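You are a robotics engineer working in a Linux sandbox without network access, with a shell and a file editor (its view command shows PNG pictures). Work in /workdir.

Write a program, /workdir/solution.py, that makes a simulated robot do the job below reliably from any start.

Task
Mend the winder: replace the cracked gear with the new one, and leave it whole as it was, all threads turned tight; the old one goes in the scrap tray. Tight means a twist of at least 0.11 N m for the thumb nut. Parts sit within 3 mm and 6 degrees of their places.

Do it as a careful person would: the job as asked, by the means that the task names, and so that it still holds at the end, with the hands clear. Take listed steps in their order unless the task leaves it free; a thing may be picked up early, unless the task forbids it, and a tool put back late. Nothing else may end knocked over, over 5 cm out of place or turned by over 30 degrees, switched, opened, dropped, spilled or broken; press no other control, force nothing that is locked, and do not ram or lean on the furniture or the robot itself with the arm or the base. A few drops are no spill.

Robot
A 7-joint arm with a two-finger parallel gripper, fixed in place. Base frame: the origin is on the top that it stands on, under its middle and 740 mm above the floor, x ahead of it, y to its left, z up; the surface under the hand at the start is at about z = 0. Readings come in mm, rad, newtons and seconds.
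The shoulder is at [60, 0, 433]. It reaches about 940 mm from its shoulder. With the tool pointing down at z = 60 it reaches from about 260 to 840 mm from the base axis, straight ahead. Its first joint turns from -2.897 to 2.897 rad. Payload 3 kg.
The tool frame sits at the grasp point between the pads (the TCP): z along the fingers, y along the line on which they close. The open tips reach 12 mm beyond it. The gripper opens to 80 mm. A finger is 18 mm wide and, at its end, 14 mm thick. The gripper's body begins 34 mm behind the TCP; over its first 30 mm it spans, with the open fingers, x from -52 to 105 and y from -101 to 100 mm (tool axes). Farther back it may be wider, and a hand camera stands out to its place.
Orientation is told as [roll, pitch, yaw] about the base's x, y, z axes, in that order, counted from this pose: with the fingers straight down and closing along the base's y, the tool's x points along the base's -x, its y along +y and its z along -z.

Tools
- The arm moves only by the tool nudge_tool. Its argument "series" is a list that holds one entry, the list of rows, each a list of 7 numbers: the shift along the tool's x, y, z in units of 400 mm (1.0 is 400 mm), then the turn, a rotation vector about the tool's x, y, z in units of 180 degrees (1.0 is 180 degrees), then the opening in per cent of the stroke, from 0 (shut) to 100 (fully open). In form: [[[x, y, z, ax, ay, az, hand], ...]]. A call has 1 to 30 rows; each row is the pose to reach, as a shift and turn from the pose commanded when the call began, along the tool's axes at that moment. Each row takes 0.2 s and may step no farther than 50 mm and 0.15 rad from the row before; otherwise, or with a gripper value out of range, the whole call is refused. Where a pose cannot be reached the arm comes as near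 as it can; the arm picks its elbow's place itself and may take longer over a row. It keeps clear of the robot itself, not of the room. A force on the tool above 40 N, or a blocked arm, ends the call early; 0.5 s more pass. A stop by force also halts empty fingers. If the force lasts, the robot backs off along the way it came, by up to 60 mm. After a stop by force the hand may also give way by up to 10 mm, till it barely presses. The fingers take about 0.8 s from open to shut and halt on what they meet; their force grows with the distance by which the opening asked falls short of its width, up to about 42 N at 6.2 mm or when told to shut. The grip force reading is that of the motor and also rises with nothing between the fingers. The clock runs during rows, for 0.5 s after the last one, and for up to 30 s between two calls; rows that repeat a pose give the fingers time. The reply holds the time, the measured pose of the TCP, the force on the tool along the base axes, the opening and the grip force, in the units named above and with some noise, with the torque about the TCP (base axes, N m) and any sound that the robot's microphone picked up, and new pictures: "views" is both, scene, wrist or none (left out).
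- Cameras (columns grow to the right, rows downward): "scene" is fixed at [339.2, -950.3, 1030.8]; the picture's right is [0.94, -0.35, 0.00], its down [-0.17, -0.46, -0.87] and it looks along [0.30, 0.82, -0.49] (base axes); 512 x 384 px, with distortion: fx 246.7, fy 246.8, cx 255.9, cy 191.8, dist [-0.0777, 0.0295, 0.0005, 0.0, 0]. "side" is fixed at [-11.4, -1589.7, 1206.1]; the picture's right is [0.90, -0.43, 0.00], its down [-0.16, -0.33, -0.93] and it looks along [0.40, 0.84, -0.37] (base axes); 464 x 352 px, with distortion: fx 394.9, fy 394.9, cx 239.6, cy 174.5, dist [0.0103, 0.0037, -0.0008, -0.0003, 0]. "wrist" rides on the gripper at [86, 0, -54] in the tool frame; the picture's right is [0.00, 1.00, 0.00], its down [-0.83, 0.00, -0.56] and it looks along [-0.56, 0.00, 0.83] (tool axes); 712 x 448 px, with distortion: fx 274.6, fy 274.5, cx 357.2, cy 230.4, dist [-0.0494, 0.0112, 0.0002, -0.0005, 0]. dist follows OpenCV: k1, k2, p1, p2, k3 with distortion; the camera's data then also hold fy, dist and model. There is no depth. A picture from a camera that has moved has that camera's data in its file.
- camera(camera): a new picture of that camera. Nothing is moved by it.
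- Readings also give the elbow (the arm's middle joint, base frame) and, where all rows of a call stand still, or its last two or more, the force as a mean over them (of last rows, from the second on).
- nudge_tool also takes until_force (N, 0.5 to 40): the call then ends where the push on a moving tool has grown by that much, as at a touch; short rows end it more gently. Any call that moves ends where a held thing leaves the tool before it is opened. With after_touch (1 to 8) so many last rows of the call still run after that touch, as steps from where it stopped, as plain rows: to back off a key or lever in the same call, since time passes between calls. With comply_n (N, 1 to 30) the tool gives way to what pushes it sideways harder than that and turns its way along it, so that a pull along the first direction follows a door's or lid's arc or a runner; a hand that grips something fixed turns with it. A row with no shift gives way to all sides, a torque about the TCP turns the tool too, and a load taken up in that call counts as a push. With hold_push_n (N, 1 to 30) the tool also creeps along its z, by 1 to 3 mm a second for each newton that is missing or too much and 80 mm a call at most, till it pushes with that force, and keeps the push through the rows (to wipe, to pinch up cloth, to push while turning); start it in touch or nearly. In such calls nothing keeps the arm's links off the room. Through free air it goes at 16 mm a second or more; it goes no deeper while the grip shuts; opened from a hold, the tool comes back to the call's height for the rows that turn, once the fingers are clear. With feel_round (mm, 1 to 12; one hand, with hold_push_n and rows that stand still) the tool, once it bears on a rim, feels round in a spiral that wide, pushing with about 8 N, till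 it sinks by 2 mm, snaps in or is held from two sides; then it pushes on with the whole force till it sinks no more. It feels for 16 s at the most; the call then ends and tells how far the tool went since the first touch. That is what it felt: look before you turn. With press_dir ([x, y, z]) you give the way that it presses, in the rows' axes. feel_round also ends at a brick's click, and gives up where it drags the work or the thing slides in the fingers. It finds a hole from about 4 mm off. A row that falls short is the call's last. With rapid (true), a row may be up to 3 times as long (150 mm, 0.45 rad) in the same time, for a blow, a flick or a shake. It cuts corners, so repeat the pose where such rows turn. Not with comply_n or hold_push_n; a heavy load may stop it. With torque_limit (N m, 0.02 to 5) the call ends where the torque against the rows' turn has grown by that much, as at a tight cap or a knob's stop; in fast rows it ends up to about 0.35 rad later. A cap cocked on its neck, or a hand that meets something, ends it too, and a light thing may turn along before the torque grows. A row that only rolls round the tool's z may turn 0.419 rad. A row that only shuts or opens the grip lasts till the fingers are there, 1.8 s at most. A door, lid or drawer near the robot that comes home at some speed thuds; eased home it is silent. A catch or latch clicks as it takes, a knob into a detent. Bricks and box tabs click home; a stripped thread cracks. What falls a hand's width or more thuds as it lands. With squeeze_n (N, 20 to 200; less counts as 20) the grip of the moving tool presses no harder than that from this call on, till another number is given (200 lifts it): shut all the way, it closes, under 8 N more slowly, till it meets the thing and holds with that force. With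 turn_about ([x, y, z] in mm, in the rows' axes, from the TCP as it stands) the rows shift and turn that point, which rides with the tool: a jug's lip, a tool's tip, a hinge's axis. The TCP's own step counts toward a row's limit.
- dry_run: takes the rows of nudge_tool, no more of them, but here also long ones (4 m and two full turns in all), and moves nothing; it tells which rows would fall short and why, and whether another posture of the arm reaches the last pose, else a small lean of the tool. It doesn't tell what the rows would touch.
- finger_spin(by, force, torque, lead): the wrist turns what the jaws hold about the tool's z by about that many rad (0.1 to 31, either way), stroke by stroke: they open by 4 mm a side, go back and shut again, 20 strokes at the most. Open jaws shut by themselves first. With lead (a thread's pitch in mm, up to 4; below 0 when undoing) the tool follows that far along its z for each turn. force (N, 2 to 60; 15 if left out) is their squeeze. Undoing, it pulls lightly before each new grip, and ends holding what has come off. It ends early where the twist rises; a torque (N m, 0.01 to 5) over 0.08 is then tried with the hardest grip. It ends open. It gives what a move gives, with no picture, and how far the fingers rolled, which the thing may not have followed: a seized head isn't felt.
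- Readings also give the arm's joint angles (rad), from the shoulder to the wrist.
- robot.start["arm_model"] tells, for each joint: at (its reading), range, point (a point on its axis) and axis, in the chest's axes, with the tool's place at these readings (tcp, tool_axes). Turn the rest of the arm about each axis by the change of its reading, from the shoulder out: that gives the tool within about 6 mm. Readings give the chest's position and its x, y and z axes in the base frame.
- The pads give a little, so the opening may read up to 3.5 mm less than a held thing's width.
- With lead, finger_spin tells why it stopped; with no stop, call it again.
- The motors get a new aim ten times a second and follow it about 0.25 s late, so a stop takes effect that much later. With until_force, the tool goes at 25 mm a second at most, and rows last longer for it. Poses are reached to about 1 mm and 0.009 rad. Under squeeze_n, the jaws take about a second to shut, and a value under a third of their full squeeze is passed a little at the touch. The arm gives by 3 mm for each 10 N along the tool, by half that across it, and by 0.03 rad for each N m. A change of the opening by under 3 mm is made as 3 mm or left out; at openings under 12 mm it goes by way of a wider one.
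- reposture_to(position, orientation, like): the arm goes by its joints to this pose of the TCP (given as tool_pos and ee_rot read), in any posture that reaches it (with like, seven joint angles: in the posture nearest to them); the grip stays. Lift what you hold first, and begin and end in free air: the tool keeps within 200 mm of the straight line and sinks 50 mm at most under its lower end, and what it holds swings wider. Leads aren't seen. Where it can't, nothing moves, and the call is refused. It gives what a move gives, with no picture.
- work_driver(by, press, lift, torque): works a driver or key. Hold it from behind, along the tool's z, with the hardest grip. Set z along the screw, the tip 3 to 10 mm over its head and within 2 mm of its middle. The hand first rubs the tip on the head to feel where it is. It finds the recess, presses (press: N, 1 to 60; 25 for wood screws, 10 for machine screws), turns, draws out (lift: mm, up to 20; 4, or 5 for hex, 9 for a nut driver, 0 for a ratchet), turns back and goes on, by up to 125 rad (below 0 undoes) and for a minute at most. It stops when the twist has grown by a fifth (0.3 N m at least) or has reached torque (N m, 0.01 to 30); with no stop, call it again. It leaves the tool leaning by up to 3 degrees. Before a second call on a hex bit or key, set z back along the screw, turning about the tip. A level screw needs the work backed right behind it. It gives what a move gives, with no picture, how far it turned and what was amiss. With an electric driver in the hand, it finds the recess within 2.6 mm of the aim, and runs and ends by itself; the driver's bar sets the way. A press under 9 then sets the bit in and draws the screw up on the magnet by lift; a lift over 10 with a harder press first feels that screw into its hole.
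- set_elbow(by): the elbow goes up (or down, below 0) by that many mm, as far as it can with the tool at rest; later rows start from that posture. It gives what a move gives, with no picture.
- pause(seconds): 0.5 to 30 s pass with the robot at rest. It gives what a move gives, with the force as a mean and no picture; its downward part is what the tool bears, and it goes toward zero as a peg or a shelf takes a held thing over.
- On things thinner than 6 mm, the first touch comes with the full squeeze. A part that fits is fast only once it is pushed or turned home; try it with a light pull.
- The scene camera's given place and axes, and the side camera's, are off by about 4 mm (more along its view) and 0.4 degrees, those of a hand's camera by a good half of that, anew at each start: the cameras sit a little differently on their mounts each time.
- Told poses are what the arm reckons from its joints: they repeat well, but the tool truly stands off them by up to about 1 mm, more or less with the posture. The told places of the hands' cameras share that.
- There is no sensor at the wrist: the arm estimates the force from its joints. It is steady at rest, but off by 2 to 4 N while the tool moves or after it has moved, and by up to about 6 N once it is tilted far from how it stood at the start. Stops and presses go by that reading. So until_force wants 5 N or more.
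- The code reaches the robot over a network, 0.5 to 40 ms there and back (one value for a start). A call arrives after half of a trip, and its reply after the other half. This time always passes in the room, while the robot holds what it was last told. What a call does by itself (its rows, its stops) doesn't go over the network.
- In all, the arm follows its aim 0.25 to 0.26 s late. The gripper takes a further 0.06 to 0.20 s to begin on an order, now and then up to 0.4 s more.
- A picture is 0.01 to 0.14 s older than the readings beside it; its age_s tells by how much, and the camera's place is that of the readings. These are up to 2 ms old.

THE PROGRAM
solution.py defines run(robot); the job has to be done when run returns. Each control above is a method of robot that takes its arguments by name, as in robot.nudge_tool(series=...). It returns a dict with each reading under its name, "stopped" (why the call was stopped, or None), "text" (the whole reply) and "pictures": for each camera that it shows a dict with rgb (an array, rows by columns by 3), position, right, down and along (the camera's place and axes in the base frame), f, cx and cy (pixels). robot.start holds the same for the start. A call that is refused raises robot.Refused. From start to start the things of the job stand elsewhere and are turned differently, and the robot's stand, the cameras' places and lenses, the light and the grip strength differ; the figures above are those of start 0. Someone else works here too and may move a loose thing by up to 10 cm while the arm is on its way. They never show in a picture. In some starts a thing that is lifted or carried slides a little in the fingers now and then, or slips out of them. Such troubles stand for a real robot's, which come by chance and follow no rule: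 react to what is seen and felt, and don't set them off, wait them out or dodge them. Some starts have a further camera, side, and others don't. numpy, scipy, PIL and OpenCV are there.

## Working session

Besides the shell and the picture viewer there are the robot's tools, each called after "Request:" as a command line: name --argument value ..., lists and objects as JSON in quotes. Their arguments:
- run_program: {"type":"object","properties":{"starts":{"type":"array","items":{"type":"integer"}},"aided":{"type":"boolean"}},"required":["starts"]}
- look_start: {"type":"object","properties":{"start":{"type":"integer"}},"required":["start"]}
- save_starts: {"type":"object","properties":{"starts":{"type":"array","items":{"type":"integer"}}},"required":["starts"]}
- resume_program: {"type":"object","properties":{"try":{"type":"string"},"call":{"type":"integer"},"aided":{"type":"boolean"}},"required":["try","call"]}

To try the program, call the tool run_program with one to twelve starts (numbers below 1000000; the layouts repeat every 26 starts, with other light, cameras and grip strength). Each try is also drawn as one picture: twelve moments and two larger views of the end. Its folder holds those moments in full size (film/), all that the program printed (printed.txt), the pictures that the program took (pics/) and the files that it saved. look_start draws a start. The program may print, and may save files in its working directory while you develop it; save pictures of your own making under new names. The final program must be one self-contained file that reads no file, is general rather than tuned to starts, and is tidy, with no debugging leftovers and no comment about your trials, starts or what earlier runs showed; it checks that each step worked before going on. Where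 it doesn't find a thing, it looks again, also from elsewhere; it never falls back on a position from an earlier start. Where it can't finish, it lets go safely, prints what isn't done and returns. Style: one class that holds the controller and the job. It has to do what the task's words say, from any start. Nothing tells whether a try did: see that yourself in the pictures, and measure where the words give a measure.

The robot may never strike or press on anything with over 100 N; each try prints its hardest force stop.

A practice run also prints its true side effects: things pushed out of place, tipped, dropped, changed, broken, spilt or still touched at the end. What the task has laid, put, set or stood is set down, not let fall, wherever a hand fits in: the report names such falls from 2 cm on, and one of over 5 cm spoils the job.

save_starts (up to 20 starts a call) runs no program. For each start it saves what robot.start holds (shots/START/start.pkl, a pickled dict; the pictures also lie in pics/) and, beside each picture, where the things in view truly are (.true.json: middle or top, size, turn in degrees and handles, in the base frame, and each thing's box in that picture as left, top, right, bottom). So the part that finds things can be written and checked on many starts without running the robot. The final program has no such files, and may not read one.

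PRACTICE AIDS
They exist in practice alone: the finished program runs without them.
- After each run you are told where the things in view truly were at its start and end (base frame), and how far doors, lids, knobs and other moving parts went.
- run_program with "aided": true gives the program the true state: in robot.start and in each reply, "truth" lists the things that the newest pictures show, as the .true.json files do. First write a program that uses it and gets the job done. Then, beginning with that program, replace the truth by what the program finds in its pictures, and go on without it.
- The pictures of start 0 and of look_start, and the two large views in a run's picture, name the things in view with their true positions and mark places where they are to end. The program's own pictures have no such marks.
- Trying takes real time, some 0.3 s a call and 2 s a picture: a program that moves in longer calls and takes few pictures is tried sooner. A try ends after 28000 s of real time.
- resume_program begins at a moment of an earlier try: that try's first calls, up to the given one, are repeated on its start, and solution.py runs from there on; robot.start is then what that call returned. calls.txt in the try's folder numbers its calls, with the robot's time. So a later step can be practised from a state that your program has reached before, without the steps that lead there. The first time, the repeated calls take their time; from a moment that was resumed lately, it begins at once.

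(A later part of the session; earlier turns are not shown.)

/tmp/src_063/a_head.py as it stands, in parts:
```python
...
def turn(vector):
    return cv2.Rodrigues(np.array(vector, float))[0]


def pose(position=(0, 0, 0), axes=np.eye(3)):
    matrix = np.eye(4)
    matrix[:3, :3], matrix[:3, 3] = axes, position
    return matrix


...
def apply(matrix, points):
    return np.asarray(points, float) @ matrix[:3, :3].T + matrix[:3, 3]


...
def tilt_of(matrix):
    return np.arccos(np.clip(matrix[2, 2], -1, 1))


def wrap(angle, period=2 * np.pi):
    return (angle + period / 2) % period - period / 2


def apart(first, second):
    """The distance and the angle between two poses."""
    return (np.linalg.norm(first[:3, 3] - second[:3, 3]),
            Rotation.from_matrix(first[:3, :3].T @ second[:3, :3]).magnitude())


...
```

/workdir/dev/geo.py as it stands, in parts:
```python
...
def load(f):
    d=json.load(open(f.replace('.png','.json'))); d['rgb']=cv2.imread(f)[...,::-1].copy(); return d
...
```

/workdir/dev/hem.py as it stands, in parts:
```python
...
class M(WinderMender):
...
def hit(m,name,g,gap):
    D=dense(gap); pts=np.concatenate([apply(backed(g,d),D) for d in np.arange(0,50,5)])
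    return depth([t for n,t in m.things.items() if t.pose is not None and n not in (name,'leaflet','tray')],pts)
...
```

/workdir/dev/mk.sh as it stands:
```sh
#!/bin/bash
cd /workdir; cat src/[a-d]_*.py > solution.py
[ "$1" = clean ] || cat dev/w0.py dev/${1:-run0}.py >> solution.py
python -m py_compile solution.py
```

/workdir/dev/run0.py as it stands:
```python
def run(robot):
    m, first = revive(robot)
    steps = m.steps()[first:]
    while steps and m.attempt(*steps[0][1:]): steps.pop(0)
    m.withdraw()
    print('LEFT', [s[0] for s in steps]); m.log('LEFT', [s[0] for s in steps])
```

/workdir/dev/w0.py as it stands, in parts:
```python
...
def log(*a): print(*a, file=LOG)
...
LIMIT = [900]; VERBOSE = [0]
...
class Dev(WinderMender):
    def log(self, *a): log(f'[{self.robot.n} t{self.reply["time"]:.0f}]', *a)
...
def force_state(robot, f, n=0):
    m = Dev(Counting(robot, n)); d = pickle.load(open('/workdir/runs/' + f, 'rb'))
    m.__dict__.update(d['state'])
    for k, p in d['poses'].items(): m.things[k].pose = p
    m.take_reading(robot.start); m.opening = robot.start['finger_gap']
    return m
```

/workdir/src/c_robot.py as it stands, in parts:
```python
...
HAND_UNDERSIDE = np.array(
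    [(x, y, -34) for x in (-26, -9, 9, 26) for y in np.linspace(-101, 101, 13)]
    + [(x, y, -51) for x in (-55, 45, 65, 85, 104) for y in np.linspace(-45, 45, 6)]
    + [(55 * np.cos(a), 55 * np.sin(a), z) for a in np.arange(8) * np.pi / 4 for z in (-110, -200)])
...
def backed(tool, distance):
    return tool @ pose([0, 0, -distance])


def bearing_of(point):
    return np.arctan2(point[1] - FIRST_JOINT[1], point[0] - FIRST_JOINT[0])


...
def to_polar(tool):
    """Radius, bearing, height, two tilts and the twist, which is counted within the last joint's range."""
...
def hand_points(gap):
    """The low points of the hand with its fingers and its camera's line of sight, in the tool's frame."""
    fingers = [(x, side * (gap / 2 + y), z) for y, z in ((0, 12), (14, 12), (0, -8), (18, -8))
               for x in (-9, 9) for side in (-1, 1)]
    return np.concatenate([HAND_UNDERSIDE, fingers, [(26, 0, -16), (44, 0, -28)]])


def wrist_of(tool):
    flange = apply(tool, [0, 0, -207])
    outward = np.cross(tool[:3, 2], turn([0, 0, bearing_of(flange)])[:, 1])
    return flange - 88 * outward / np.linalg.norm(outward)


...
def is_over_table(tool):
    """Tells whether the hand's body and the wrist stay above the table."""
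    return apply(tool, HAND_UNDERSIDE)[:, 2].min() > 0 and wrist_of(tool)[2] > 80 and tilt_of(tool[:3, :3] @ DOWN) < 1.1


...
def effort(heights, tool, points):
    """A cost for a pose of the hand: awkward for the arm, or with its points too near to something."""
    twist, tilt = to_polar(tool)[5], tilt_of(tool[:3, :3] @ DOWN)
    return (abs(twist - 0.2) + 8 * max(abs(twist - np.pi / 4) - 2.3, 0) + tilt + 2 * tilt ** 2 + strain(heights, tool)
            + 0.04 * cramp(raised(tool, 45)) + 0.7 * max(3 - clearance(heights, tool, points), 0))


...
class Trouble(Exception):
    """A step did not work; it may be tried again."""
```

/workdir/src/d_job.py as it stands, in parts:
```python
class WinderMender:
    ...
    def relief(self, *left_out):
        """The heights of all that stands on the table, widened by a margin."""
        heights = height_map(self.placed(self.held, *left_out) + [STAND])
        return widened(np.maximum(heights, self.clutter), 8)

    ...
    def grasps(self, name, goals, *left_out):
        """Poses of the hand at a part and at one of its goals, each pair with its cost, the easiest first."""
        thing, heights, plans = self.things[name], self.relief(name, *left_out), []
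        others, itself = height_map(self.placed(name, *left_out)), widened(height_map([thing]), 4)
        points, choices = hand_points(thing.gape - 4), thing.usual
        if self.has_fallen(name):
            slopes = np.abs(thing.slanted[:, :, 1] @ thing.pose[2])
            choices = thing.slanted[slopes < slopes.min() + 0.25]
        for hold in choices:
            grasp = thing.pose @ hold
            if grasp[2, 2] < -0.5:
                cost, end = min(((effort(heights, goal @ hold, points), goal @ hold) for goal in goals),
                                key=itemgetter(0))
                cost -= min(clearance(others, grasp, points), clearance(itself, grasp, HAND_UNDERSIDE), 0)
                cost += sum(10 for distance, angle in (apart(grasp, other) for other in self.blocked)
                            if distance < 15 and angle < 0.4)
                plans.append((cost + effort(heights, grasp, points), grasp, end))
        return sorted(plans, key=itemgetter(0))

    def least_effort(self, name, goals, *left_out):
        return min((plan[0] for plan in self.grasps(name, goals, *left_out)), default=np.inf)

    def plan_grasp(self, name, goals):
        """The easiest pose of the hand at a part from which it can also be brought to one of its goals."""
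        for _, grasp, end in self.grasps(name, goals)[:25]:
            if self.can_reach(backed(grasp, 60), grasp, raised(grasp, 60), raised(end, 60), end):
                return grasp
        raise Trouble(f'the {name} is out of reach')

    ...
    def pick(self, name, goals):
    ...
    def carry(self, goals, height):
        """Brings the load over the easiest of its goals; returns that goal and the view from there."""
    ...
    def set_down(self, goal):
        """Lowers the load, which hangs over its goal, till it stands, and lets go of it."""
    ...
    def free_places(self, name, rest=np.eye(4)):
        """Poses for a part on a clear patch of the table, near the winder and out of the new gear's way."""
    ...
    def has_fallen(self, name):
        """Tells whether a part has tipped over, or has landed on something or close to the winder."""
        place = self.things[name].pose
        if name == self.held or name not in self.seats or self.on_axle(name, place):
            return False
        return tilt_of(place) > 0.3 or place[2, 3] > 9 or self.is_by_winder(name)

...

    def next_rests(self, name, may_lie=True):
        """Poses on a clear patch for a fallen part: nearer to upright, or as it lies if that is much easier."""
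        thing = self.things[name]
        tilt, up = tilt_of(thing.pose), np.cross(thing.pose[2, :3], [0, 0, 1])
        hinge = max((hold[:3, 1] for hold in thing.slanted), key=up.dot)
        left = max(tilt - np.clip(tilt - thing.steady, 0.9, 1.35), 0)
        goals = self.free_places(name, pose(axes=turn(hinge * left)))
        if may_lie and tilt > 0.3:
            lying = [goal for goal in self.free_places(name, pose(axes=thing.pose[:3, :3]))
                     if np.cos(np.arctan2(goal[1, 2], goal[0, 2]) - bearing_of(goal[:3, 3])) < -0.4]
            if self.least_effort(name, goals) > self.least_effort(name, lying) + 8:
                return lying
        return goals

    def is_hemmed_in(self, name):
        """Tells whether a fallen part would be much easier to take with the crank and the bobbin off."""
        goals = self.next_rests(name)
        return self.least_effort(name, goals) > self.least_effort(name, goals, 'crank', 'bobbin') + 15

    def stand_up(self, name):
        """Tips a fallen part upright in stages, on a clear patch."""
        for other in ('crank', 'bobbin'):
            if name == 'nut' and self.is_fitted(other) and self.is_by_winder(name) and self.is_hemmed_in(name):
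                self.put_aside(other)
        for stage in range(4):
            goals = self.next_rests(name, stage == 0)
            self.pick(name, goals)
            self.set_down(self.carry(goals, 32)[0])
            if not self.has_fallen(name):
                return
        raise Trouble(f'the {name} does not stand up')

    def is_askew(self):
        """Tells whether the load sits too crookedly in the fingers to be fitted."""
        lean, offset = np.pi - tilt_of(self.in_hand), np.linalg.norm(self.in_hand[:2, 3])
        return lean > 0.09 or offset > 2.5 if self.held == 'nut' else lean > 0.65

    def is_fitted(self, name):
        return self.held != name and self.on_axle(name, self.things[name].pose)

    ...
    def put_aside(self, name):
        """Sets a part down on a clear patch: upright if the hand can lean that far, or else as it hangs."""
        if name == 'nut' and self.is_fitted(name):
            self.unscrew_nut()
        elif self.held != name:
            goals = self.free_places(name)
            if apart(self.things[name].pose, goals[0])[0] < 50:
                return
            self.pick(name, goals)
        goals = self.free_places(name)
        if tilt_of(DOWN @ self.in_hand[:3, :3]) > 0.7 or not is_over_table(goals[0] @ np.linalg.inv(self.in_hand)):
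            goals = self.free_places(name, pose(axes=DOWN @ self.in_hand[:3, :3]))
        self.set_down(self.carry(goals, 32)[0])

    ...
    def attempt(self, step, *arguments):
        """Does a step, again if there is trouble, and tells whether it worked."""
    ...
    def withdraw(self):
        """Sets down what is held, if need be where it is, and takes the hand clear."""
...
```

```bash
cd /workdir && cat > dev/t.py <<'EOF'
import sys; sys.path.insert(0,'/workdir/dev')
from hem import *
m=M('066_start455/state7.pkl')
d=pickle.load(open('/workdir/runs/066_start455/v533.pkl','rb'))
for n,p in d['poses'].items(): m.things[n].pose=p
m.blocked=[]
c=m.things['crank']; print(c.pose)
t=time.time(); goals=m.next_rests('crank',False); print(goals[0],time.time()-t)
t=time.time(); plans=m.grasps('crank',goals); print(len(plans),time.time()-t)
H=m.relief('crank'); P=hand_points(38)
for k,(cost,g,e) in enumerate(plans[:60]):
    print(k,round(cost,1),to_polar(g),to_polar(e),[is_over_table(x) for x in (backed(g,60),g,e)],round(effort(H,g,P),1),round(effort(H,e,P),1), round(apply(e,HAND_UNDERSIDE)[:,2].min(),1),round(wrist_of(e)[2]),(np.linalg.inv(c.pose)@g)[:3,3])
EOF
python dev/t.py
```

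```text
[[  0.81  -0.15  -0.56 446.34]
 [  0.55  -0.13   0.83 -57.14]
 [ -0.19  -0.98  -0.02  20.17]
 [  0.     0.     0.     1.  ]]
[[  1.    -0.01   0.07 431.01]
 [ -0.01   0.97   0.26 -30.25]
 [ -0.07  -0.26   0.96   5.42]
 [  0.     0.     0.     1.  ]] 0.3004481792449951
240 1.283442735671997
0 19.9 [409.08  -0.03  19.92   0.09  -0.02  -0.94] [387.35  -0.01  28.19  -0.2    1.37   0.14] [np.True_, np.True_, np.False_] 1.2 18.6 -16.1 154 [42.98 -8.67 24.39]
1 21.7 [409.18  -0.03  15.94   0.09  -0.02  -0.94] [383.46  -0.01  27.43  -0.2    1.37   0.14] [np.True_, np.True_, np.False_] 2.5 19.2 -16.9 153 [44.01 -4.81 24.7 ]
2 24.1 [410.98  -0.03  19.78  -0.07   0.19  -0.96] [397.05  -0.01  28.11  -0.01   1.39  -0.06] [np.True_, np.True_, np.False_] 2.7 21.4 -19.7 152 [45.3  -8.97 24.39]
3 25.1 [405.74  -0.01  18.44  -0.55  -0.17   2.23] [393.66  -0.    36.28  -0.05   0.79   3.11] [np.True_, np.True_, np.False_] 12.2 10.4 -4.6 244 [45.3  -7.81 33.18]
4 29.6 [409.29  -0.03  10.96   0.09  -0.02  -0.94] [378.6   -0.01  26.48  -0.2    1.37   0.15] [np.True_, np.True_, np.False_] 6.0 19.8 -17.8 152 [45.3 -0.  25.1]
5 29.8 [405.25  -0.02  19.19  -0.28  -0.28   2.17] [394.49  -0.01  34.47   0.23   0.9    2.89] [np.True_, np.True_, np.False_] 9.5 20.3 -18.4 228 [43.13 -8.1  31.06]
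6 30.1 [410.23  -0.03  15.86  -0.07   0.19  -0.96] [393.12  -0.01  27.39  -0.01   1.39  -0.06] [np.True_, np.True_, np.False_] 5.4 21.9 -20.5 151 [45.3  -4.98 24.7 ]
7 30.1 [410.41  -0.03  19.77   0.21   0.07  -0.93] [397.14  -0.01  25.98   0.38   1.48  -0.25] [np.True_, np.True_, np.False_] 1.4 28.6 -26.9 122 [43.03 -8.47 22.16]
8 32.3 [410.15  -0.03  15.86   0.21   0.07  -0.93] [393.27  -0.01  25.82   0.38   1.48  -0.25] [np.True_, np.True_, np.False_] 3.5 28.8 -27.1 122 [44.04 -4.7  23.06]
9 32.9 [406.38  -0.01  15.08  -0.55  -0.17   2.23] [390.82  -0.    33.47  -0.05   0.79   3.11] [np.True_, np.True_, np.False_] 14.6 12.4 -7.4 242 [45.3  -4.34 31.19]
10 32.9 [407.04  -0.01  19.06  -0.43  -0.08   2.22] [394.77  -0.    34.39  -0.04   0.94   3.1 ] [np.True_, np.True_, np.False_] 7.9 23.5 -22.4 227 [45.3  -8.39 31.06]
11 34.3 [407.77  -0.03  19.88  -0.04  -0.11  -0.95] [386.76  -0.01  30.36  -0.17   1.22   0.14] [np.True_, np.True_, np.False_] 24.8 9.5 -4.4 182 [42.98 -8.67 26.64]
12 35.4 [406.34  -0.02  15.51  -0.28  -0.28   2.17] [391.38  -0.01  32.08   0.23   0.9    2.89] [np.True_, np.True_, np.False_] 12.1 22.0 -20.8 226 [44.09 -4.5  29.61]
13 37.1 [409.67  -0.02  19.74  -0.19   0.1   -0.95] [396.48  -0.    30.28  -0.02   1.24  -0.05] [np.True_, np.True_, np.False_] 24.7 12.3 -8.1 181 [45.3  -8.98 26.64]
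14 37.4 [406.48  -0.02  19.63  -0.16  -0.2    2.18] [404.39  -0.02  32.46   0.64   0.87   2.5 ] [np.True_, np.True_, np.False_] 4.9 32.5 -35.2 206 [43.03 -8.48 28.87]
15 37.5 [404.07  -0.01  18.56  -0.41  -0.36   2.16] [415.95  -0.09  36.35   0.66  -0.42   1.01] [np.True_, np.True_, np.False_] 20.6 16.9 -0.5 166 [43.28 -7.54 33.18]
16 37.5 [407.2   -0.02  10.88  -0.41  -0.37   2.17] [387.27  -0.    29.95   0.2    0.75   2.88] [np.True_, np.True_, np.False_] 19.6 11.6 -6.9 238 [45.3  0.  28.7]
17 37.6 [405.46  -0.02  15.15  -0.41  -0.36   2.17] [417.45  -0.09  33.51   0.66  -0.42   1.  ] [np.True_, np.True_, np.False_] 16.5 19.0 -3.4 162 [44.18 -4.19 31.19]
18 38.0 [408.21  -0.03  15.91  -0.04  -0.11  -0.95] [383.03  -0.01  29.02  -0.18   1.22   0.14] [np.True_, np.True_, np.False_] 27.5 10.4 -5.8 181 [44.01 -4.82 26.35]
19 38.9 [409.29  -0.03  10.96  -0.07   0.19  -0.96] [378.6   -0.01  26.48  -0.55   1.27   0.34] [np.True_, np.True_, np.False_] 8.9 22.5 -21.4 150 [45.3 -0.  25.1]
20 39.7 [409.82  -0.03  10.98   0.21   0.07  -0.94] [388.43  -0.01  25.62   0.39   1.48  -0.26] [np.True_, np.True_, np.False_] 7.0 27.8 -27.3 122 [45.3  0.  24.2]
21 40.6 [411.17  -0.03  15.79   0.06   0.27  -0.97] [383.45  -0.01  25.78  -0.59   1.42   0.33] [np.True_, np.True_, np.False_] 6.4 30.3 -30.5 120 [45.3  -4.87 23.06]
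22 40.9 [407.34  -0.02  15.43  -0.43  -0.08   2.22] [391.54  -0.    32.03  -0.04   0.94   3.1 ] [np.True_, np.True_, np.False_] 10.6 25.2 -24.7 225 [45.3  -4.66 29.61]
23 41.1 [408.35  -0.02  19.49  -0.31   0.01   2.2 ] [395.71  -0.    32.38  -0.03   1.09   3.1 ] [np.True_, np.True_, np.False_] 4.9 35.9 -39.1 206 [45.3  -8.78 28.87]
24 41.4 [407.26  -0.02  15.76  -0.16  -0.2    2.18] [401.56  -0.01  30.58   0.65   0.86   2.5 ] [np.True_, np.True_, np.False_] 7.3 33.8 -37.1 204 [44.04 -4.71 28.  ]
25 42.1 [412.26  -0.03  19.63   0.06   0.27  -0.97] [397.43  -0.01  25.9    0.     1.54  -0.07] [np.True_, np.True_, np.False_] 3.7 38.4 -30.4 120 [45.3  -8.76 22.16]
26 42.7 [407.2   -0.02  10.88  -0.55  -0.17   2.24] [387.27  -0.    29.95  -0.05   0.79   3.11] [np.True_, np.True_, np.False_] 17.7 14.9 -10.9 238 [45.3  0.  28.7]
27 43.7 [406.48  -0.02  19.63  -0.16  -0.2   -0.96] [385.98  -0.01  32.46  -0.15   1.07   0.14] [np.True_, np.True_, np.True_] 40.3 3.5 8.0 208 [43.03 -8.48 28.87]
28 43.8 [409.27  -0.02  15.83  -0.19   0.1   -0.95] [392.7   -0.    28.98  -0.02   1.24  -0.05] [np.True_, np.True_, np.False_] 27.5 13.3 -9.4 180 [45.3  -4.99 26.35]
29 45.0 [405.45  -0.01  14.63  -0.66  -0.26   2.24] [390.02  -0.    34.83  -0.06   0.64   3.11] [np.True_, np.True_, np.True_] 34.0 4.6 10.7 253 [45.3  -3.92 32.71]
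30 45.0 [407.72  -0.02  10.9   -0.28  -0.28   2.18] [397.84  -0.01  29.09   0.56   0.74   2.49] [np.True_, np.True_, np.False_] 15.4 23.7 -23.8 220 [45.3  0.  27.8]
31 45.8 [407.77  -0.03  19.88  -0.04  -0.11   2.19] [412.01  -0.03  30.36   1.04   0.65   2.13] [np.True_, np.True_, np.False_] 2.1 43.7 -50.6 179 [42.98 -8.67 26.64]
32 46.8 [408.77  -0.03  10.94  -0.04  -0.11  -0.95] [378.36  -0.01  27.35  -0.18   1.22   0.15] [np.True_, np.True_, np.False_] 31.0 11.6 -7.4 179 [45.3  0.  26. ]
33 46.8 [407.26  -0.02  15.76  -0.16  -0.2   -0.96] [382.49  -0.01  30.58  -0.15   1.07   0.14] [np.True_, np.True_, np.True_] 43.0 3.5 6.1 206 [44.04 -4.71 28.  ]
34 48.0 [408.3   -0.02  15.68  -0.31   0.01   2.21] [410.74  -0.02  30.53   0.73   0.81   2.33] [np.True_, np.True_, np.False_] 7.5 36.3 -40.9 202 [45.3  -4.88 28.  ]
35 48.3 [408.21  -0.03  15.91  -0.04  -0.11   2.19] [410.03  -0.03  29.02   1.05   0.64   2.12] [np.True_, np.True_, np.False_] 3.6 44.6 -51.9 178 [44.01 -4.82 26.35]
36 48.4 [409.82  -0.03  10.98   0.06   0.27  -0.97] [378.84  -0.01  25.62  -0.6    1.42   0.33] [np.True_, np.True_, np.False_] 9.8 30.0 -30.7 120 [45.3  0.  24.2]
37 49.9 [408.35  -0.02  19.49  -0.31   0.01  -0.94] [395.71  -0.    32.38  -0.03   1.09  -0.05] [np.True_, np.True_, np.True_] 38.9 3.7 4.2 206 [45.3  -8.78 28.87]
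38 50.4 [409.67  -0.02  19.74  -0.19   0.1    2.19] [413.83  -0.03  30.28   0.84   0.92   2.33] [np.True_, np.True_, np.False_] 3.8 46.6 -54.3 179 [45.3  -8.98 26.64]
39 50.6 [404.61  -0.01  14.7   -0.53  -0.45   2.16] [389.89  -0.01  34.86   0.16   0.61   2.89] [np.True_, np.True_, np.True_] 38.2 9.9 14.8 253 [44.29 -3.78 32.71]
40 50.8 [407.72  -0.02  10.9   -0.43  -0.08   2.22] [387.5   -0.    29.09  -0.04   0.94   3.1 ] [np.True_, np.True_, np.False_] 13.9 27.2 -27.7 222 [45.3  0.  27.8]
41 51.0 [408.24  -0.02  10.92  -0.16  -0.2    2.19] [407.46  -0.02  28.22   0.93   0.55   2.11] [np.True_, np.True_, np.False_] 10.8 35.0 -39.5 197 [45.3  0.  26.9]
42 51.6 [406.68  -0.02  10.86  -0.66  -0.27   2.25] [387.04  -0.    30.82  -0.06   0.64   3.11] [np.True_, np.True_, np.True_] 36.8 4.6 6.7 249 [45.3 -0.  29.6]
43 53.2 [408.77  -0.03  10.94  -0.19   0.1   -0.94] [387.97  -0.01  27.35  -0.02   1.24  -0.05] [np.True_, np.True_, np.False_] 30.9 14.4 -11.0 178 [45.3  0.  26. ]
44 54.4 [408.24  -0.02  10.92  -0.16  -0.2   -0.96] [378.13  -0.01  28.22  -0.16   1.07   0.15] [np.True_, np.True_, np.True_] 45.6 3.6 3.7 203 [45.3  0.  26.9]
45 55.6 [409.08  -0.03  19.92   0.09  -0.02   2.2 ] [416.93  -0.08  28.19   1.36  -0.25   1.39] [np.True_, np.True_, np.False_] 2.1 53.5 -64.2 141 [42.98 -8.67 24.39]
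46 56.3 [408.77  -0.03  10.94  -0.04  -0.11   2.19] [418.68  -0.06  27.35   1.2   -0.25   1.37] [np.True_, np.True_, np.False_] 7.1 45.1 -53.6 148 [45.3  0.  26. ]
47 56.8 [408.3   -0.02  15.68  -0.31   0.01  -0.93] [392.17  -0.    30.53  -0.03   1.09  -0.05] [np.True_, np.True_, np.True_] 41.6 4.1 2.4 204 [45.3  -4.88 28.  ]
48 57.0 [409.27  -0.02  15.83  -0.19   0.1    2.2 ] [411.04  -0.02  28.98   0.84   0.91   2.32] [np.True_, np.True_, np.False_] 6.5 47.5 -55.6 178 [45.3  -4.99 26.35]
49 57.4 [409.18  -0.03  15.94   0.09  -0.02   2.2 ] [417.67  -0.07  27.43   1.35  -0.26   1.38] [np.True_, np.True_, np.False_] 3.4 54.0 -65.0 140 [44.01 -4.81 24.7 ]
50 57.8 [408.24  -0.02  10.92  -0.31   0.01   2.21] [407.46  -0.02  28.22   0.74   0.8    2.32] [np.True_, np.True_, np.False_] 10.9 38.0 -43.2 199 [45.3  0.  26.9]
51 58.8 [406.68  -0.02  10.86  -0.53  -0.45   2.16] [419.48  -0.08  30.82   0.53  -0.34   1.  ] [np.True_, np.True_, np.True_] 41.0 11.5 10.8 180 [45.3 -0.  29.6]
52 59.3 [410.98  -0.03  19.78  -0.07   0.19   2.18] [416.24  -0.1   28.11   1.33  -0.39   1.21] [np.True_, np.True_, np.False_] 3.5 55.8 -67.8 132 [45.3  -8.97 24.39]
53 60.3 [386.23  -0.14  31.99   0.06  -0.1    0.74] [377.48  -0.13  13.15   1.27   0.28   0.23] [np.True_, np.True_, np.False_] 0.7 59.6 -75.4 148 [ -3.55 -11.46   4.7 ]
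54 60.7 [387.57  -0.14  32.05  -0.04   0.02   0.73] [379.2   -0.13  13.13   1.21   0.48   0.34] [np.True_, np.True_, np.False_] 0.6 60.1 -76.0 150 [ -1.79 -11.87   4.7 ]
55 61.4 [413.49  -0.04  19.28   0.18   0.36  -0.98] [387.36  -0.01  23.69  -0.63   1.57   0.31] [np.True_, np.True_, np.False_] 4.8 55.5 -54.3 87 [45.3  -8.36 19.97]
56 61.6 [399.84  -0.11  25.58   0.05  -0.1    0.71] [392.67  -0.1   11.11   1.28   0.25   0.2 ] [np.True_, np.True_, np.False_] 0.6 61.0 -77.4 146 [15.34 -8.6   4.7 ]
57 61.7 [386.99  -0.14  24.04   0.06  -0.1    0.74] [375.87  -0.11  11.02   1.28   0.26   0.21] [np.True_, np.True_, np.False_] 0.7 61.1 -77.5 146 [-1.18 -3.82  4.7 ]
58 61.9 [388.9   -0.13  31.84  -0.14   0.13   0.73] [373.66  -0.11  13.04   1.3    0.15   0.05] [np.True_, np.True_, np.False_] 0.8 61.1 -77.3 146 [  0.  -12.    4.7]
59 62.0 [411.12  -0.04  15.68   0.33   0.16  -0.92] [402.78  -0.01  24.2    1.     1.35  -0.64] [np.True_, np.True_, np.False_] 4.5 56.5 -52.3 89 [44.1  -4.49 21.45]
```

```bash
cd /workdir && cat > dev/t.py <<'EOF'
import sys; sys.path.insert(0,'/workdir/dev')
from hem import *
m=M('066_start455/state7.pkl')
d=pickle.load(open('/workdir/runs/066_start455/v398.pkl','rb'))
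for n,p in d['poses'].items(): m.things[n].pose=p
m.blocked=[]
c=m.things['crank']; print(c.pose, m.things['nut'].pose[:3,3])
H=m.relief('crank'); P=hand_points(38)
for lie in (False,True):
  goals=m.next_rests('crank',lie); print(len(goals),goals[0][:3,3],tilt_of(goals[0]))
  for lo in ((),('nut',)):
    plans=m.grasps('crank',goals,*lo)
    for k,(cost,g,e) in enumerate(plans[:4]):
        print(lo,k,round(cost,1),to_polar(g),to_polar(e),[bool(is_over_table(x)) for x in (g,e)],round(effort(H,g,P),1),round(effort(H,e,P),1),(np.linalg.inv(c.pose)@g)[:3,3],round(hit(m,'crank',g,42),1))
lying=m.free_places('crank', pose(axes=c.pose[:3,:3]))
print(m.least_effort('crank',lying))
goals=m.next_rests('crank',False)
for p in lying:
    c.pose=p; print(round(float(np.degrees(wrap(np.arctan2(p[1,2],p[0,2])-bearing_of(p[:3,3]))))), round(m.least_effort('crank',goals),1),end='; ')
EOF
python dev/t.py
```

```text
[[  0.94  -0.15  -0.31 468.46]
 [  0.3   -0.08   0.95  22.86]
 [ -0.17  -0.99  -0.03  19.09]
 [  0.     0.     0.     1.  ]] [548.27  68.4    0.36]
16 [431.01 -30.25   5.42] 0.26999999999999996
() 0 59.9 [447.55   0.14  15.38  -0.28   0.12   1.76] [410.74  -0.02  30.53   0.73   0.81   2.33] [True, False] 19.7 36.3 [45.3  -4.88 28.  ] 3.3
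() 1 60.2 [446.13   0.14  19.55  -0.09  -0.11   1.75] [412.01  -0.03  30.36   1.04   0.65   2.13] [True, False] 9.8 43.7 [42.98 -8.67 26.64] 2.9
() 2 63.1 [446.8    0.14  10.58  -0.43   0.09   1.77] [387.5   -0.    29.09  -0.04   0.94   3.1 ] [True, False] 26.6 27.2 [45.3  0.  27.8] 3.5
() 3 64.7 [447.24   0.15  15.11  -0.43   0.09   1.77] [391.54  -0.    32.03  -0.04   0.94   3.1 ] [True, False] 23.4 25.2 [45.3  -4.66 29.61] 3.5
('nut',) 0 40.1 [448.02   0.14  19.19  -0.28   0.12   1.76] [395.71  -0.    32.38  -0.03   1.09   3.1 ] [True, False] 17.0 35.9 [45.3  -8.78 28.87] 3.2
('nut',) 1 45.4 [446.13   0.14  19.55  -0.09  -0.11   1.75] [412.01  -0.03  30.36   1.04   0.65   2.13] [True, False] 9.8 43.7 [42.98 -8.67 26.64] 2.9
('nut',) 2 47.0 [447.55   0.14  15.38  -0.28   0.12   1.76] [410.74  -0.02  30.53   0.73   0.81   2.33] [True, False] 19.7 36.3 [45.3  -4.88 28.  ] 3.3
('nut',) 3 49.0 [446.57   0.14  15.59  -0.09  -0.11   1.75] [410.03  -0.03  29.02   1.05   0.64   2.12] [True, False] 12.6 44.6 [44.01 -4.82 26.35] 2.8
7 [435.23 -54.38  17.86] 1.6047419951494342
() 0 18.8 [446.13   0.14  19.55  -0.09  -0.11   1.75] [408.88  -0.04  18.31  -0.07  -0.12   1.92] [True, True] 9.8 2.3 [42.98 -8.67 26.64] 2.9
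() 1 19.1 [448.83   0.14  19.53   0.02   0.17   1.74] [411.86  -0.04  18.3   -0.02   0.17   1.92] [True, True] 15.5 3.7 [45.3  -8.97 24.39] 3.2
() 2 19.3 [446.53   0.13  19.62   0.06  -0.08   1.76] [409.67  -0.04  18.38   0.08  -0.07   1.93] [True, True] 9.4 1.9 [42.98 -8.67 24.39] 2.6
() 3 21.2 [449.21   0.13  19.4    0.16   0.2    1.73] [412.61  -0.05  18.17   0.13   0.22   1.91] [True, True] 16.5 4.7 [45.3  -8.76 22.16] 3.5
('nut',) 0 3.6 [446.53   0.13  19.62   0.06  -0.08   1.76] [409.67  -0.04  18.38   0.08  -0.07   1.93] [True, True] 9.4 1.9 [42.98 -8.67 24.39] 2.6
('nut',) 1 4.0 [446.13   0.14  19.55  -0.09  -0.11   1.75] [408.88  -0.04  18.31  -0.07  -0.12   1.92] [True, True] 9.8 2.3 [42.98 -8.67 26.64] 2.9
('nut',) 2 4.9 [446.96   0.13  19.49   0.21  -0.05   1.77] [410.48  -0.05  18.25   0.22  -0.02   1.95] [True, True] 10.5 3.0 [43.03 -8.47 22.16] 2.5
('nut',) 3 6.3 [448.83   0.14  19.53   0.02   0.17   1.74] [411.86  -0.04  18.3   -0.02   0.17   1.92] [True, True] 15.5 3.7 [45.3  -8.97 24.39] 3.2
17.233778789497016
116 16.1; 139 19.8; 161 8.9; -177 9.4; -156 10.3; -135 8.6; -114 6.4; -93 6.6; -72 7.0; -50 7.4; -27 7.8; -4 8.9; 20 12.3; 44 14.4; 69 11.1; 93 8.4; 
```

```bash
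cd /workdir && cp -r src /tmp/src_066 && cat dev/ed.py && cat > /tmp/e.py <<'EOF'
import sys; sys.path.insert(0,'/workdir/dev')
from ed import *
F='/workdir/src/d_job.py'
s=open(F).read()
a=s.index("    def next_rests(self"); b=s.index("    def is_askew(self")
s=s[:a]+'''    def next_rests(self, name, may_lie=True):
        """Poses on a clear patch for a fallen part: nearer to upright, or as it lies if that is much easier."""
        thing = self.things[name]
        tilt, up = tilt_of(thing.pose), np.cross(thing.pose[2, :3], [0, 0, 1])
        hinge = max((hold[:3, 1] for hold in thing.slanted), key=up.dot)
        left = max(tilt - np.clip(tilt - thing.steady, 0.9, 1.35), 0)
        goals = self.free_places(name, pose(axes=turn(hinge * left)))
        if may_lie and tilt > 0.3:
            lying = self.free_places(name, pose(axes=thing.pose[:3, :3]))
            if self.least_effort(name, goals) > self.least_effort(name, lying) + 8:
                return sorted(lying, key=lambda place: self.effort_from(name, place, goals))[:7]
        return goals

    def make_room(self, name):
        """Puts the parts round a fallen one aside, the nearest first, while they make it much harder to take."""
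        distances = {other: apart(self.things[other].pose, self.things[name].pose)[0]
                     for other in ('nut', 'crank', 'bobbin') if not self.has_fallen(other)}
        near = sorted((other for other in distances if distances[other] < 170), key=distances.get)
        while near and not self.is_fitted('nut'):
            goals = self.next_rests(name)
            if self.least_effort(name, goals) <= self.least_effort(name, goals, *near) + 10:
                return
            self.put_aside(near.pop(0))

    def stand_up(self, name):
        """Tips a fallen part upright in stages, on a clear patch."""
        self.make_room(name)
        for stage in range(4):
            goals = self.next_rests(name, stage == 0)
            self.pick(name, goals)
            self.set_down(self.carry(goals, 32)[0])
            if not self.has_fallen(name):
                return
        raise Trouble(f'the {name} does not stand up')

'''+s[b:]
s=s.replace('''            if grasp[2, 2] < -0.5:
                cost, end''','''            if grasp[2, 2] < -0.5 and apply(goals[0] @ hold, HAND_UNDERSIDE)[:, 2].min() > 0:
                cost, end''')
s=s.replace('''    def plan_grasp(self, name, goals):''','''    def effort_from(self, name, place, goals):
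        """The least effort of bringing a part to one of its goals, if it lay at another place."""
        thing = self.things[name]
        actual, thing.pose = thing.pose, place
        cost, thing.pose = self.least_effort(name, goals), actual
        return cost

    def plan_grasp(self, name, goals):''')
s=s.replace("if apart(self.things[name].pose, goals[0])[0] < 50:","if apart(self.things[name].pose, goals[0])[0] < 20:")
open(F,'w').write(s)
EOF
python /tmp/e.py; cat > dev/t.py <<'EOF'
import sys; sys.path.insert(0,'/workdir/dev')
from hem import *
m=M('066_start455/state7.pkl')
for v in (398,533):
    d=pickle.load(open(f'/workdir/runs/066_start455/v{v}.pkl','rb'))
    for n,p in d['poses'].items(): m.things[n].pose=p
    m.blocked=[]
    c=m.things['crank']
    t=time.time(); goals=m.next_rests('crank'); print(len(goals),[round(float(np.degrees(wrap(np.arctan2(p[1,2],p[0,2])-bearing_of(p[:3,3]))))) for p in goals],time.time()-t)
    print(m.least_effort('crank',goals),m.least_effort('crank',goals,'nut'),m.least_effort('crank',goals,'nut','bobbin'))
    print(m.free_places('nut')[0][:3,3], m.things['nut'].pose[:3,3])
EOF
python dev/t.py
```

```text
def sub(f,a,b,n=1):
    f='/workdir/src/'+f if not f.startswith('/') else f
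    s=open(f).read()
    assert s.count(a)>=1,('missing',a)
    assert n!=1 or s.count(a)==1,('many',a)
    open(f,'w').write(s.replace(a,b))
def fn(f,name,text):
    "replace a def (method or function) by text"
    import re
    f='/workdir/src/'+f; s=open(f).read()
    m=re.search(r'^( *)def '+name+r'\(',s,re.M); ind=m.group(1)
    e=re.search(r'^'+(r' {0,%d}'%len(ind))+r'[^ \n]',s[m.end():].split('\n',1)[1],re.M)
    end=len(s) if e is None else m.end()+len(s[m.end():].split('\n',1)[0])+1+e.start()
    old=s[m.start():end]; gap=old[len(old.rstrip('\n')):]
    open(f,'w').write(s[:m.start()]+(text.strip('\n')+gap if text.strip() else '')+s[end:])
7 [-114, -93, -72, -50, -27, 93, -135] 6.682339906692505
17.622763120125637 2.3800225434014095 0.2877328893876749
[404.   -44.     0.05] [548.27  68.4    0.36]
7 [-98, -77, -119, -56, -34, -11, 177] 7.15478515625
1.7129491731095419 1.7129491731095419 1.7129491731095419
[356.   -44.     0.05] [548.27  68.4    0.36]
```

```bash
cd /workdir && cat > dev/x1.py <<'EOF'
def run(robot):
    LIMIT[0] = 2500
    m = force_state(robot, '066_start455/state7.pkl', 393)
    for n, p in pickle.load(open('/workdir/runs/066_start455/v398.pkl', 'rb'))['poses'].items(): m.things[n].pose = p
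    m.blocked = []
    steps = m.steps()[8:9]
    while steps and m.attempt(*steps[0][1:]): steps.pop(0)
    m.withdraw()
    print('LEFT', [s[0] for s in steps]); m.log('LEFT', [s[0] for s in steps])
EOF
bash dev/mk.sh x1; sed -n 390,395p runs/066_start455/calls.txt
```

```text
390 625.2 s nudge_tool
391 626.7 s nudge_tool
392 627.4 s nudge_tool
393 628.2 s nudge_tool
394 636.1 s dry_run
395 637.4 s nudge_tool
```

Request:
resume_program --try "066_start455" --call 393

```text
start 455: the program ran to its end; ended at 814 s after 105 calls; force stops 0; side effects: none; picture: runs/067_start455/film.png
truly, at the start (base frame, mm): new gear middle [773.0, 285.0, 22.0], turned -46.0 degrees; bobbin middle [455.0, 158.0, 77.0], turned 45.0 degrees; crank middle [528.0, 231.0, 78.0], turned 45.0 degrees; thumb nut middle [513.0, 216.0, 76.0], turned 45.0 degrees; cracked gear middle [513.0, 216.0, 43.0], turned 45.0 degrees; scrap tray top [233.0, -177.0, 4.0], turned 45.0 degrees; scrap tray middle [233.0, -177.0, 11.0], turned 45.0 degrees
truly, at the end (base frame, mm): new gear middle [513.0, 216.0, 43.0], turned 136.0 degrees; bobbin middle [455.0, 158.0, 77.0], turned 114.0 degrees; crank middle [530.0, 232.0, 77.0], turned 47.0 degrees; thumb nut middle [403.0, -44.0, 9.0], turned -113.0 degrees; cracked gear middle [232.0, -176.0, 26.0], turned -22.0 degrees; scrap tray top [233.0, -177.0, 4.0], turned 45.0 degrees; leaflet middle [332.0, 364.0, 133.0], turned 36.0 degrees
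LEFT []
```

```bash
cd /workdir && grep -v "measure\|travel" runs/067_start455/log.txt | cut -c1-170; cat runs/067_start455/printed.txt; cat dev/dr.py | head -30
```

```text
[394 t628]   grasp nut [493.04   0.14  18.36   0.     0.     2.62] hold (-0.0,0.0,18.0 y112.5 t0.0)
   [411] nudge_tool {'until_force': 6} STOP tool_pos: [402.9, -43.7, 18.3] | force: [0.1, -0.2, 2.8] | stopped in row 8: the force on the tool changed by as much as was a
[411 t664]   let go nut (404.5,-43.9,0.4 y-112.4 t0.2) [0.1, -0.2, 2.8] [0.0, -0.17, 0.15] [-0.264, 0.752, 0.288, 2.592, 0.848, -0.278, -0.878]
[415 t668]   grasp crank [446.53   0.13  19.62   0.06  -0.08   1.76] hold (43.0,-8.7,24.4 y-105.0 t94.5)
   [431] nudge_tool {'until_force': 6} STOP tool_pos: [486.0, -46.2, 19.5] | force: [0.4, -0.8, 0.5] | stopped in row 10: the force on the tool changed by as much as was 
[431 t710]   let go crank (485.0,2.9,18.4 y-117.4 t92.1) [0.4, -0.8, 0.5] [0.17, -0.08, 0.12] [0.14, 0.745, -0.14, 2.44, 0.239, -0.023, 0.267]
[443 t724]   examine crank v443 True best 0.81 [485.2    2.52  17.86] 130 (484.0,3.4,19.5 y-116.9 t91.3)  cpu 7.1
[444 t724]   grasp crank [432.9   -0.11  18.06   0.04   0.25   2.78] hold (43.0,-8.5,28.9 y-105.0 t77.3)
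   [462] nudge_tool {'until_force': 6} STOP tool_pos: [476.7, -7.9, 34.2] | force: [0.6, 0.0, 0.8] | stopped in row 6: the force on the tool changed by as much as was ask
[462 t760]   let go crank (508.4,-41.4,7.8 y134.2 t15.7) [0.6, 0.0, 0.8] [-0.01, -0.03, 0.19] [0.33, 1.023, -0.183, 1.745, -0.216, 1.408, -0.239]
[474 t774]   examine crank v474 True best 0.81 [508.43 -41.25   5.42] 130 (504.9,-39.5,0.0 y138.9 t0.0)  cpu 6.0
[475 t774]   grasp crank [410.94  -0.02  35.    -0.     0.     1.4 ] hold (45.3,0.0,35.0 y-60.0 t0.0)
[493 t807]   let go crank (513.6,215.4,57.0 y46.5 t0.2) [0.1, 0.1, 0.8] [-0.01, -0.2, 0.06] [0.745, 0.665, -0.223, 2.159, 0.387, 0.354, 0.45]
[496 t811] === step 8 done
   cpu 40.9 mount [-0.76 -0.01  4.74]
[498 t814] LEFT []
LEFT []
import sys,glob,re,os
for d in sorted(glob.glob('/workdir/runs/[0-9]*'))[-int(sys.argv[1]):]:
    L=open(d+'/log.txt').read().split('\n'); out=[]
    for l in L:
        n=re.match(r'\s*\[(\d+)',l); n=n.group(1) if n else ''
        if 'DROP' in l: out.append('\n   '+n+' DROP '+re.search(r'DROP (.*?) \(',l).group(1)+' d'+l.split()[-1])
        elif 'examine' in l:
            m=re.search(r'(True|False).*\((\S+) y\S+ t(\S+)\)',l); out.append(f'[{m.group(2)} t{m.group(3)}]' if m.group(1)=='True' else '[miss]')
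        elif 'TROUBLE' in l and 'slipped' not in l: out.append(f'<{n} '+l.split('TROUBLE the')[-1].strip()[:38]+'>')
        elif 'passed its limit' in l: out.append(f'!{n} 40N')
        elif 'LEFT' in l: out.append('\n   '+l[:70])
    print('##',os.path.basename(d),' '.join(out))
```

```bash
cd /workdir && { sed 's/^def run(robot):/def stress(robot):/' dev/x3.py; sed 's/^def run(robot):/def plain(robot):/' dev/run0.py; cat <<'EOF'
def run(robot):
    (plain if int(os.getcwd().split('start')[-1]) in (423, 439) else stress)(robot)
EOF
} > dev/x4.py && bash dev/mk.sh x4 && tail -5 solution.py
```

```text
    while steps and m.attempt(*steps[0][1:]): steps.pop(0)
    m.withdraw()
    print('LEFT', [s[0] for s in steps]); m.log('LEFT', [s[0] for s in steps])
def run(robot):
    (plain if int(os.getcwd().split('start')[-1]) in (423, 439) else stress)(robot)
```

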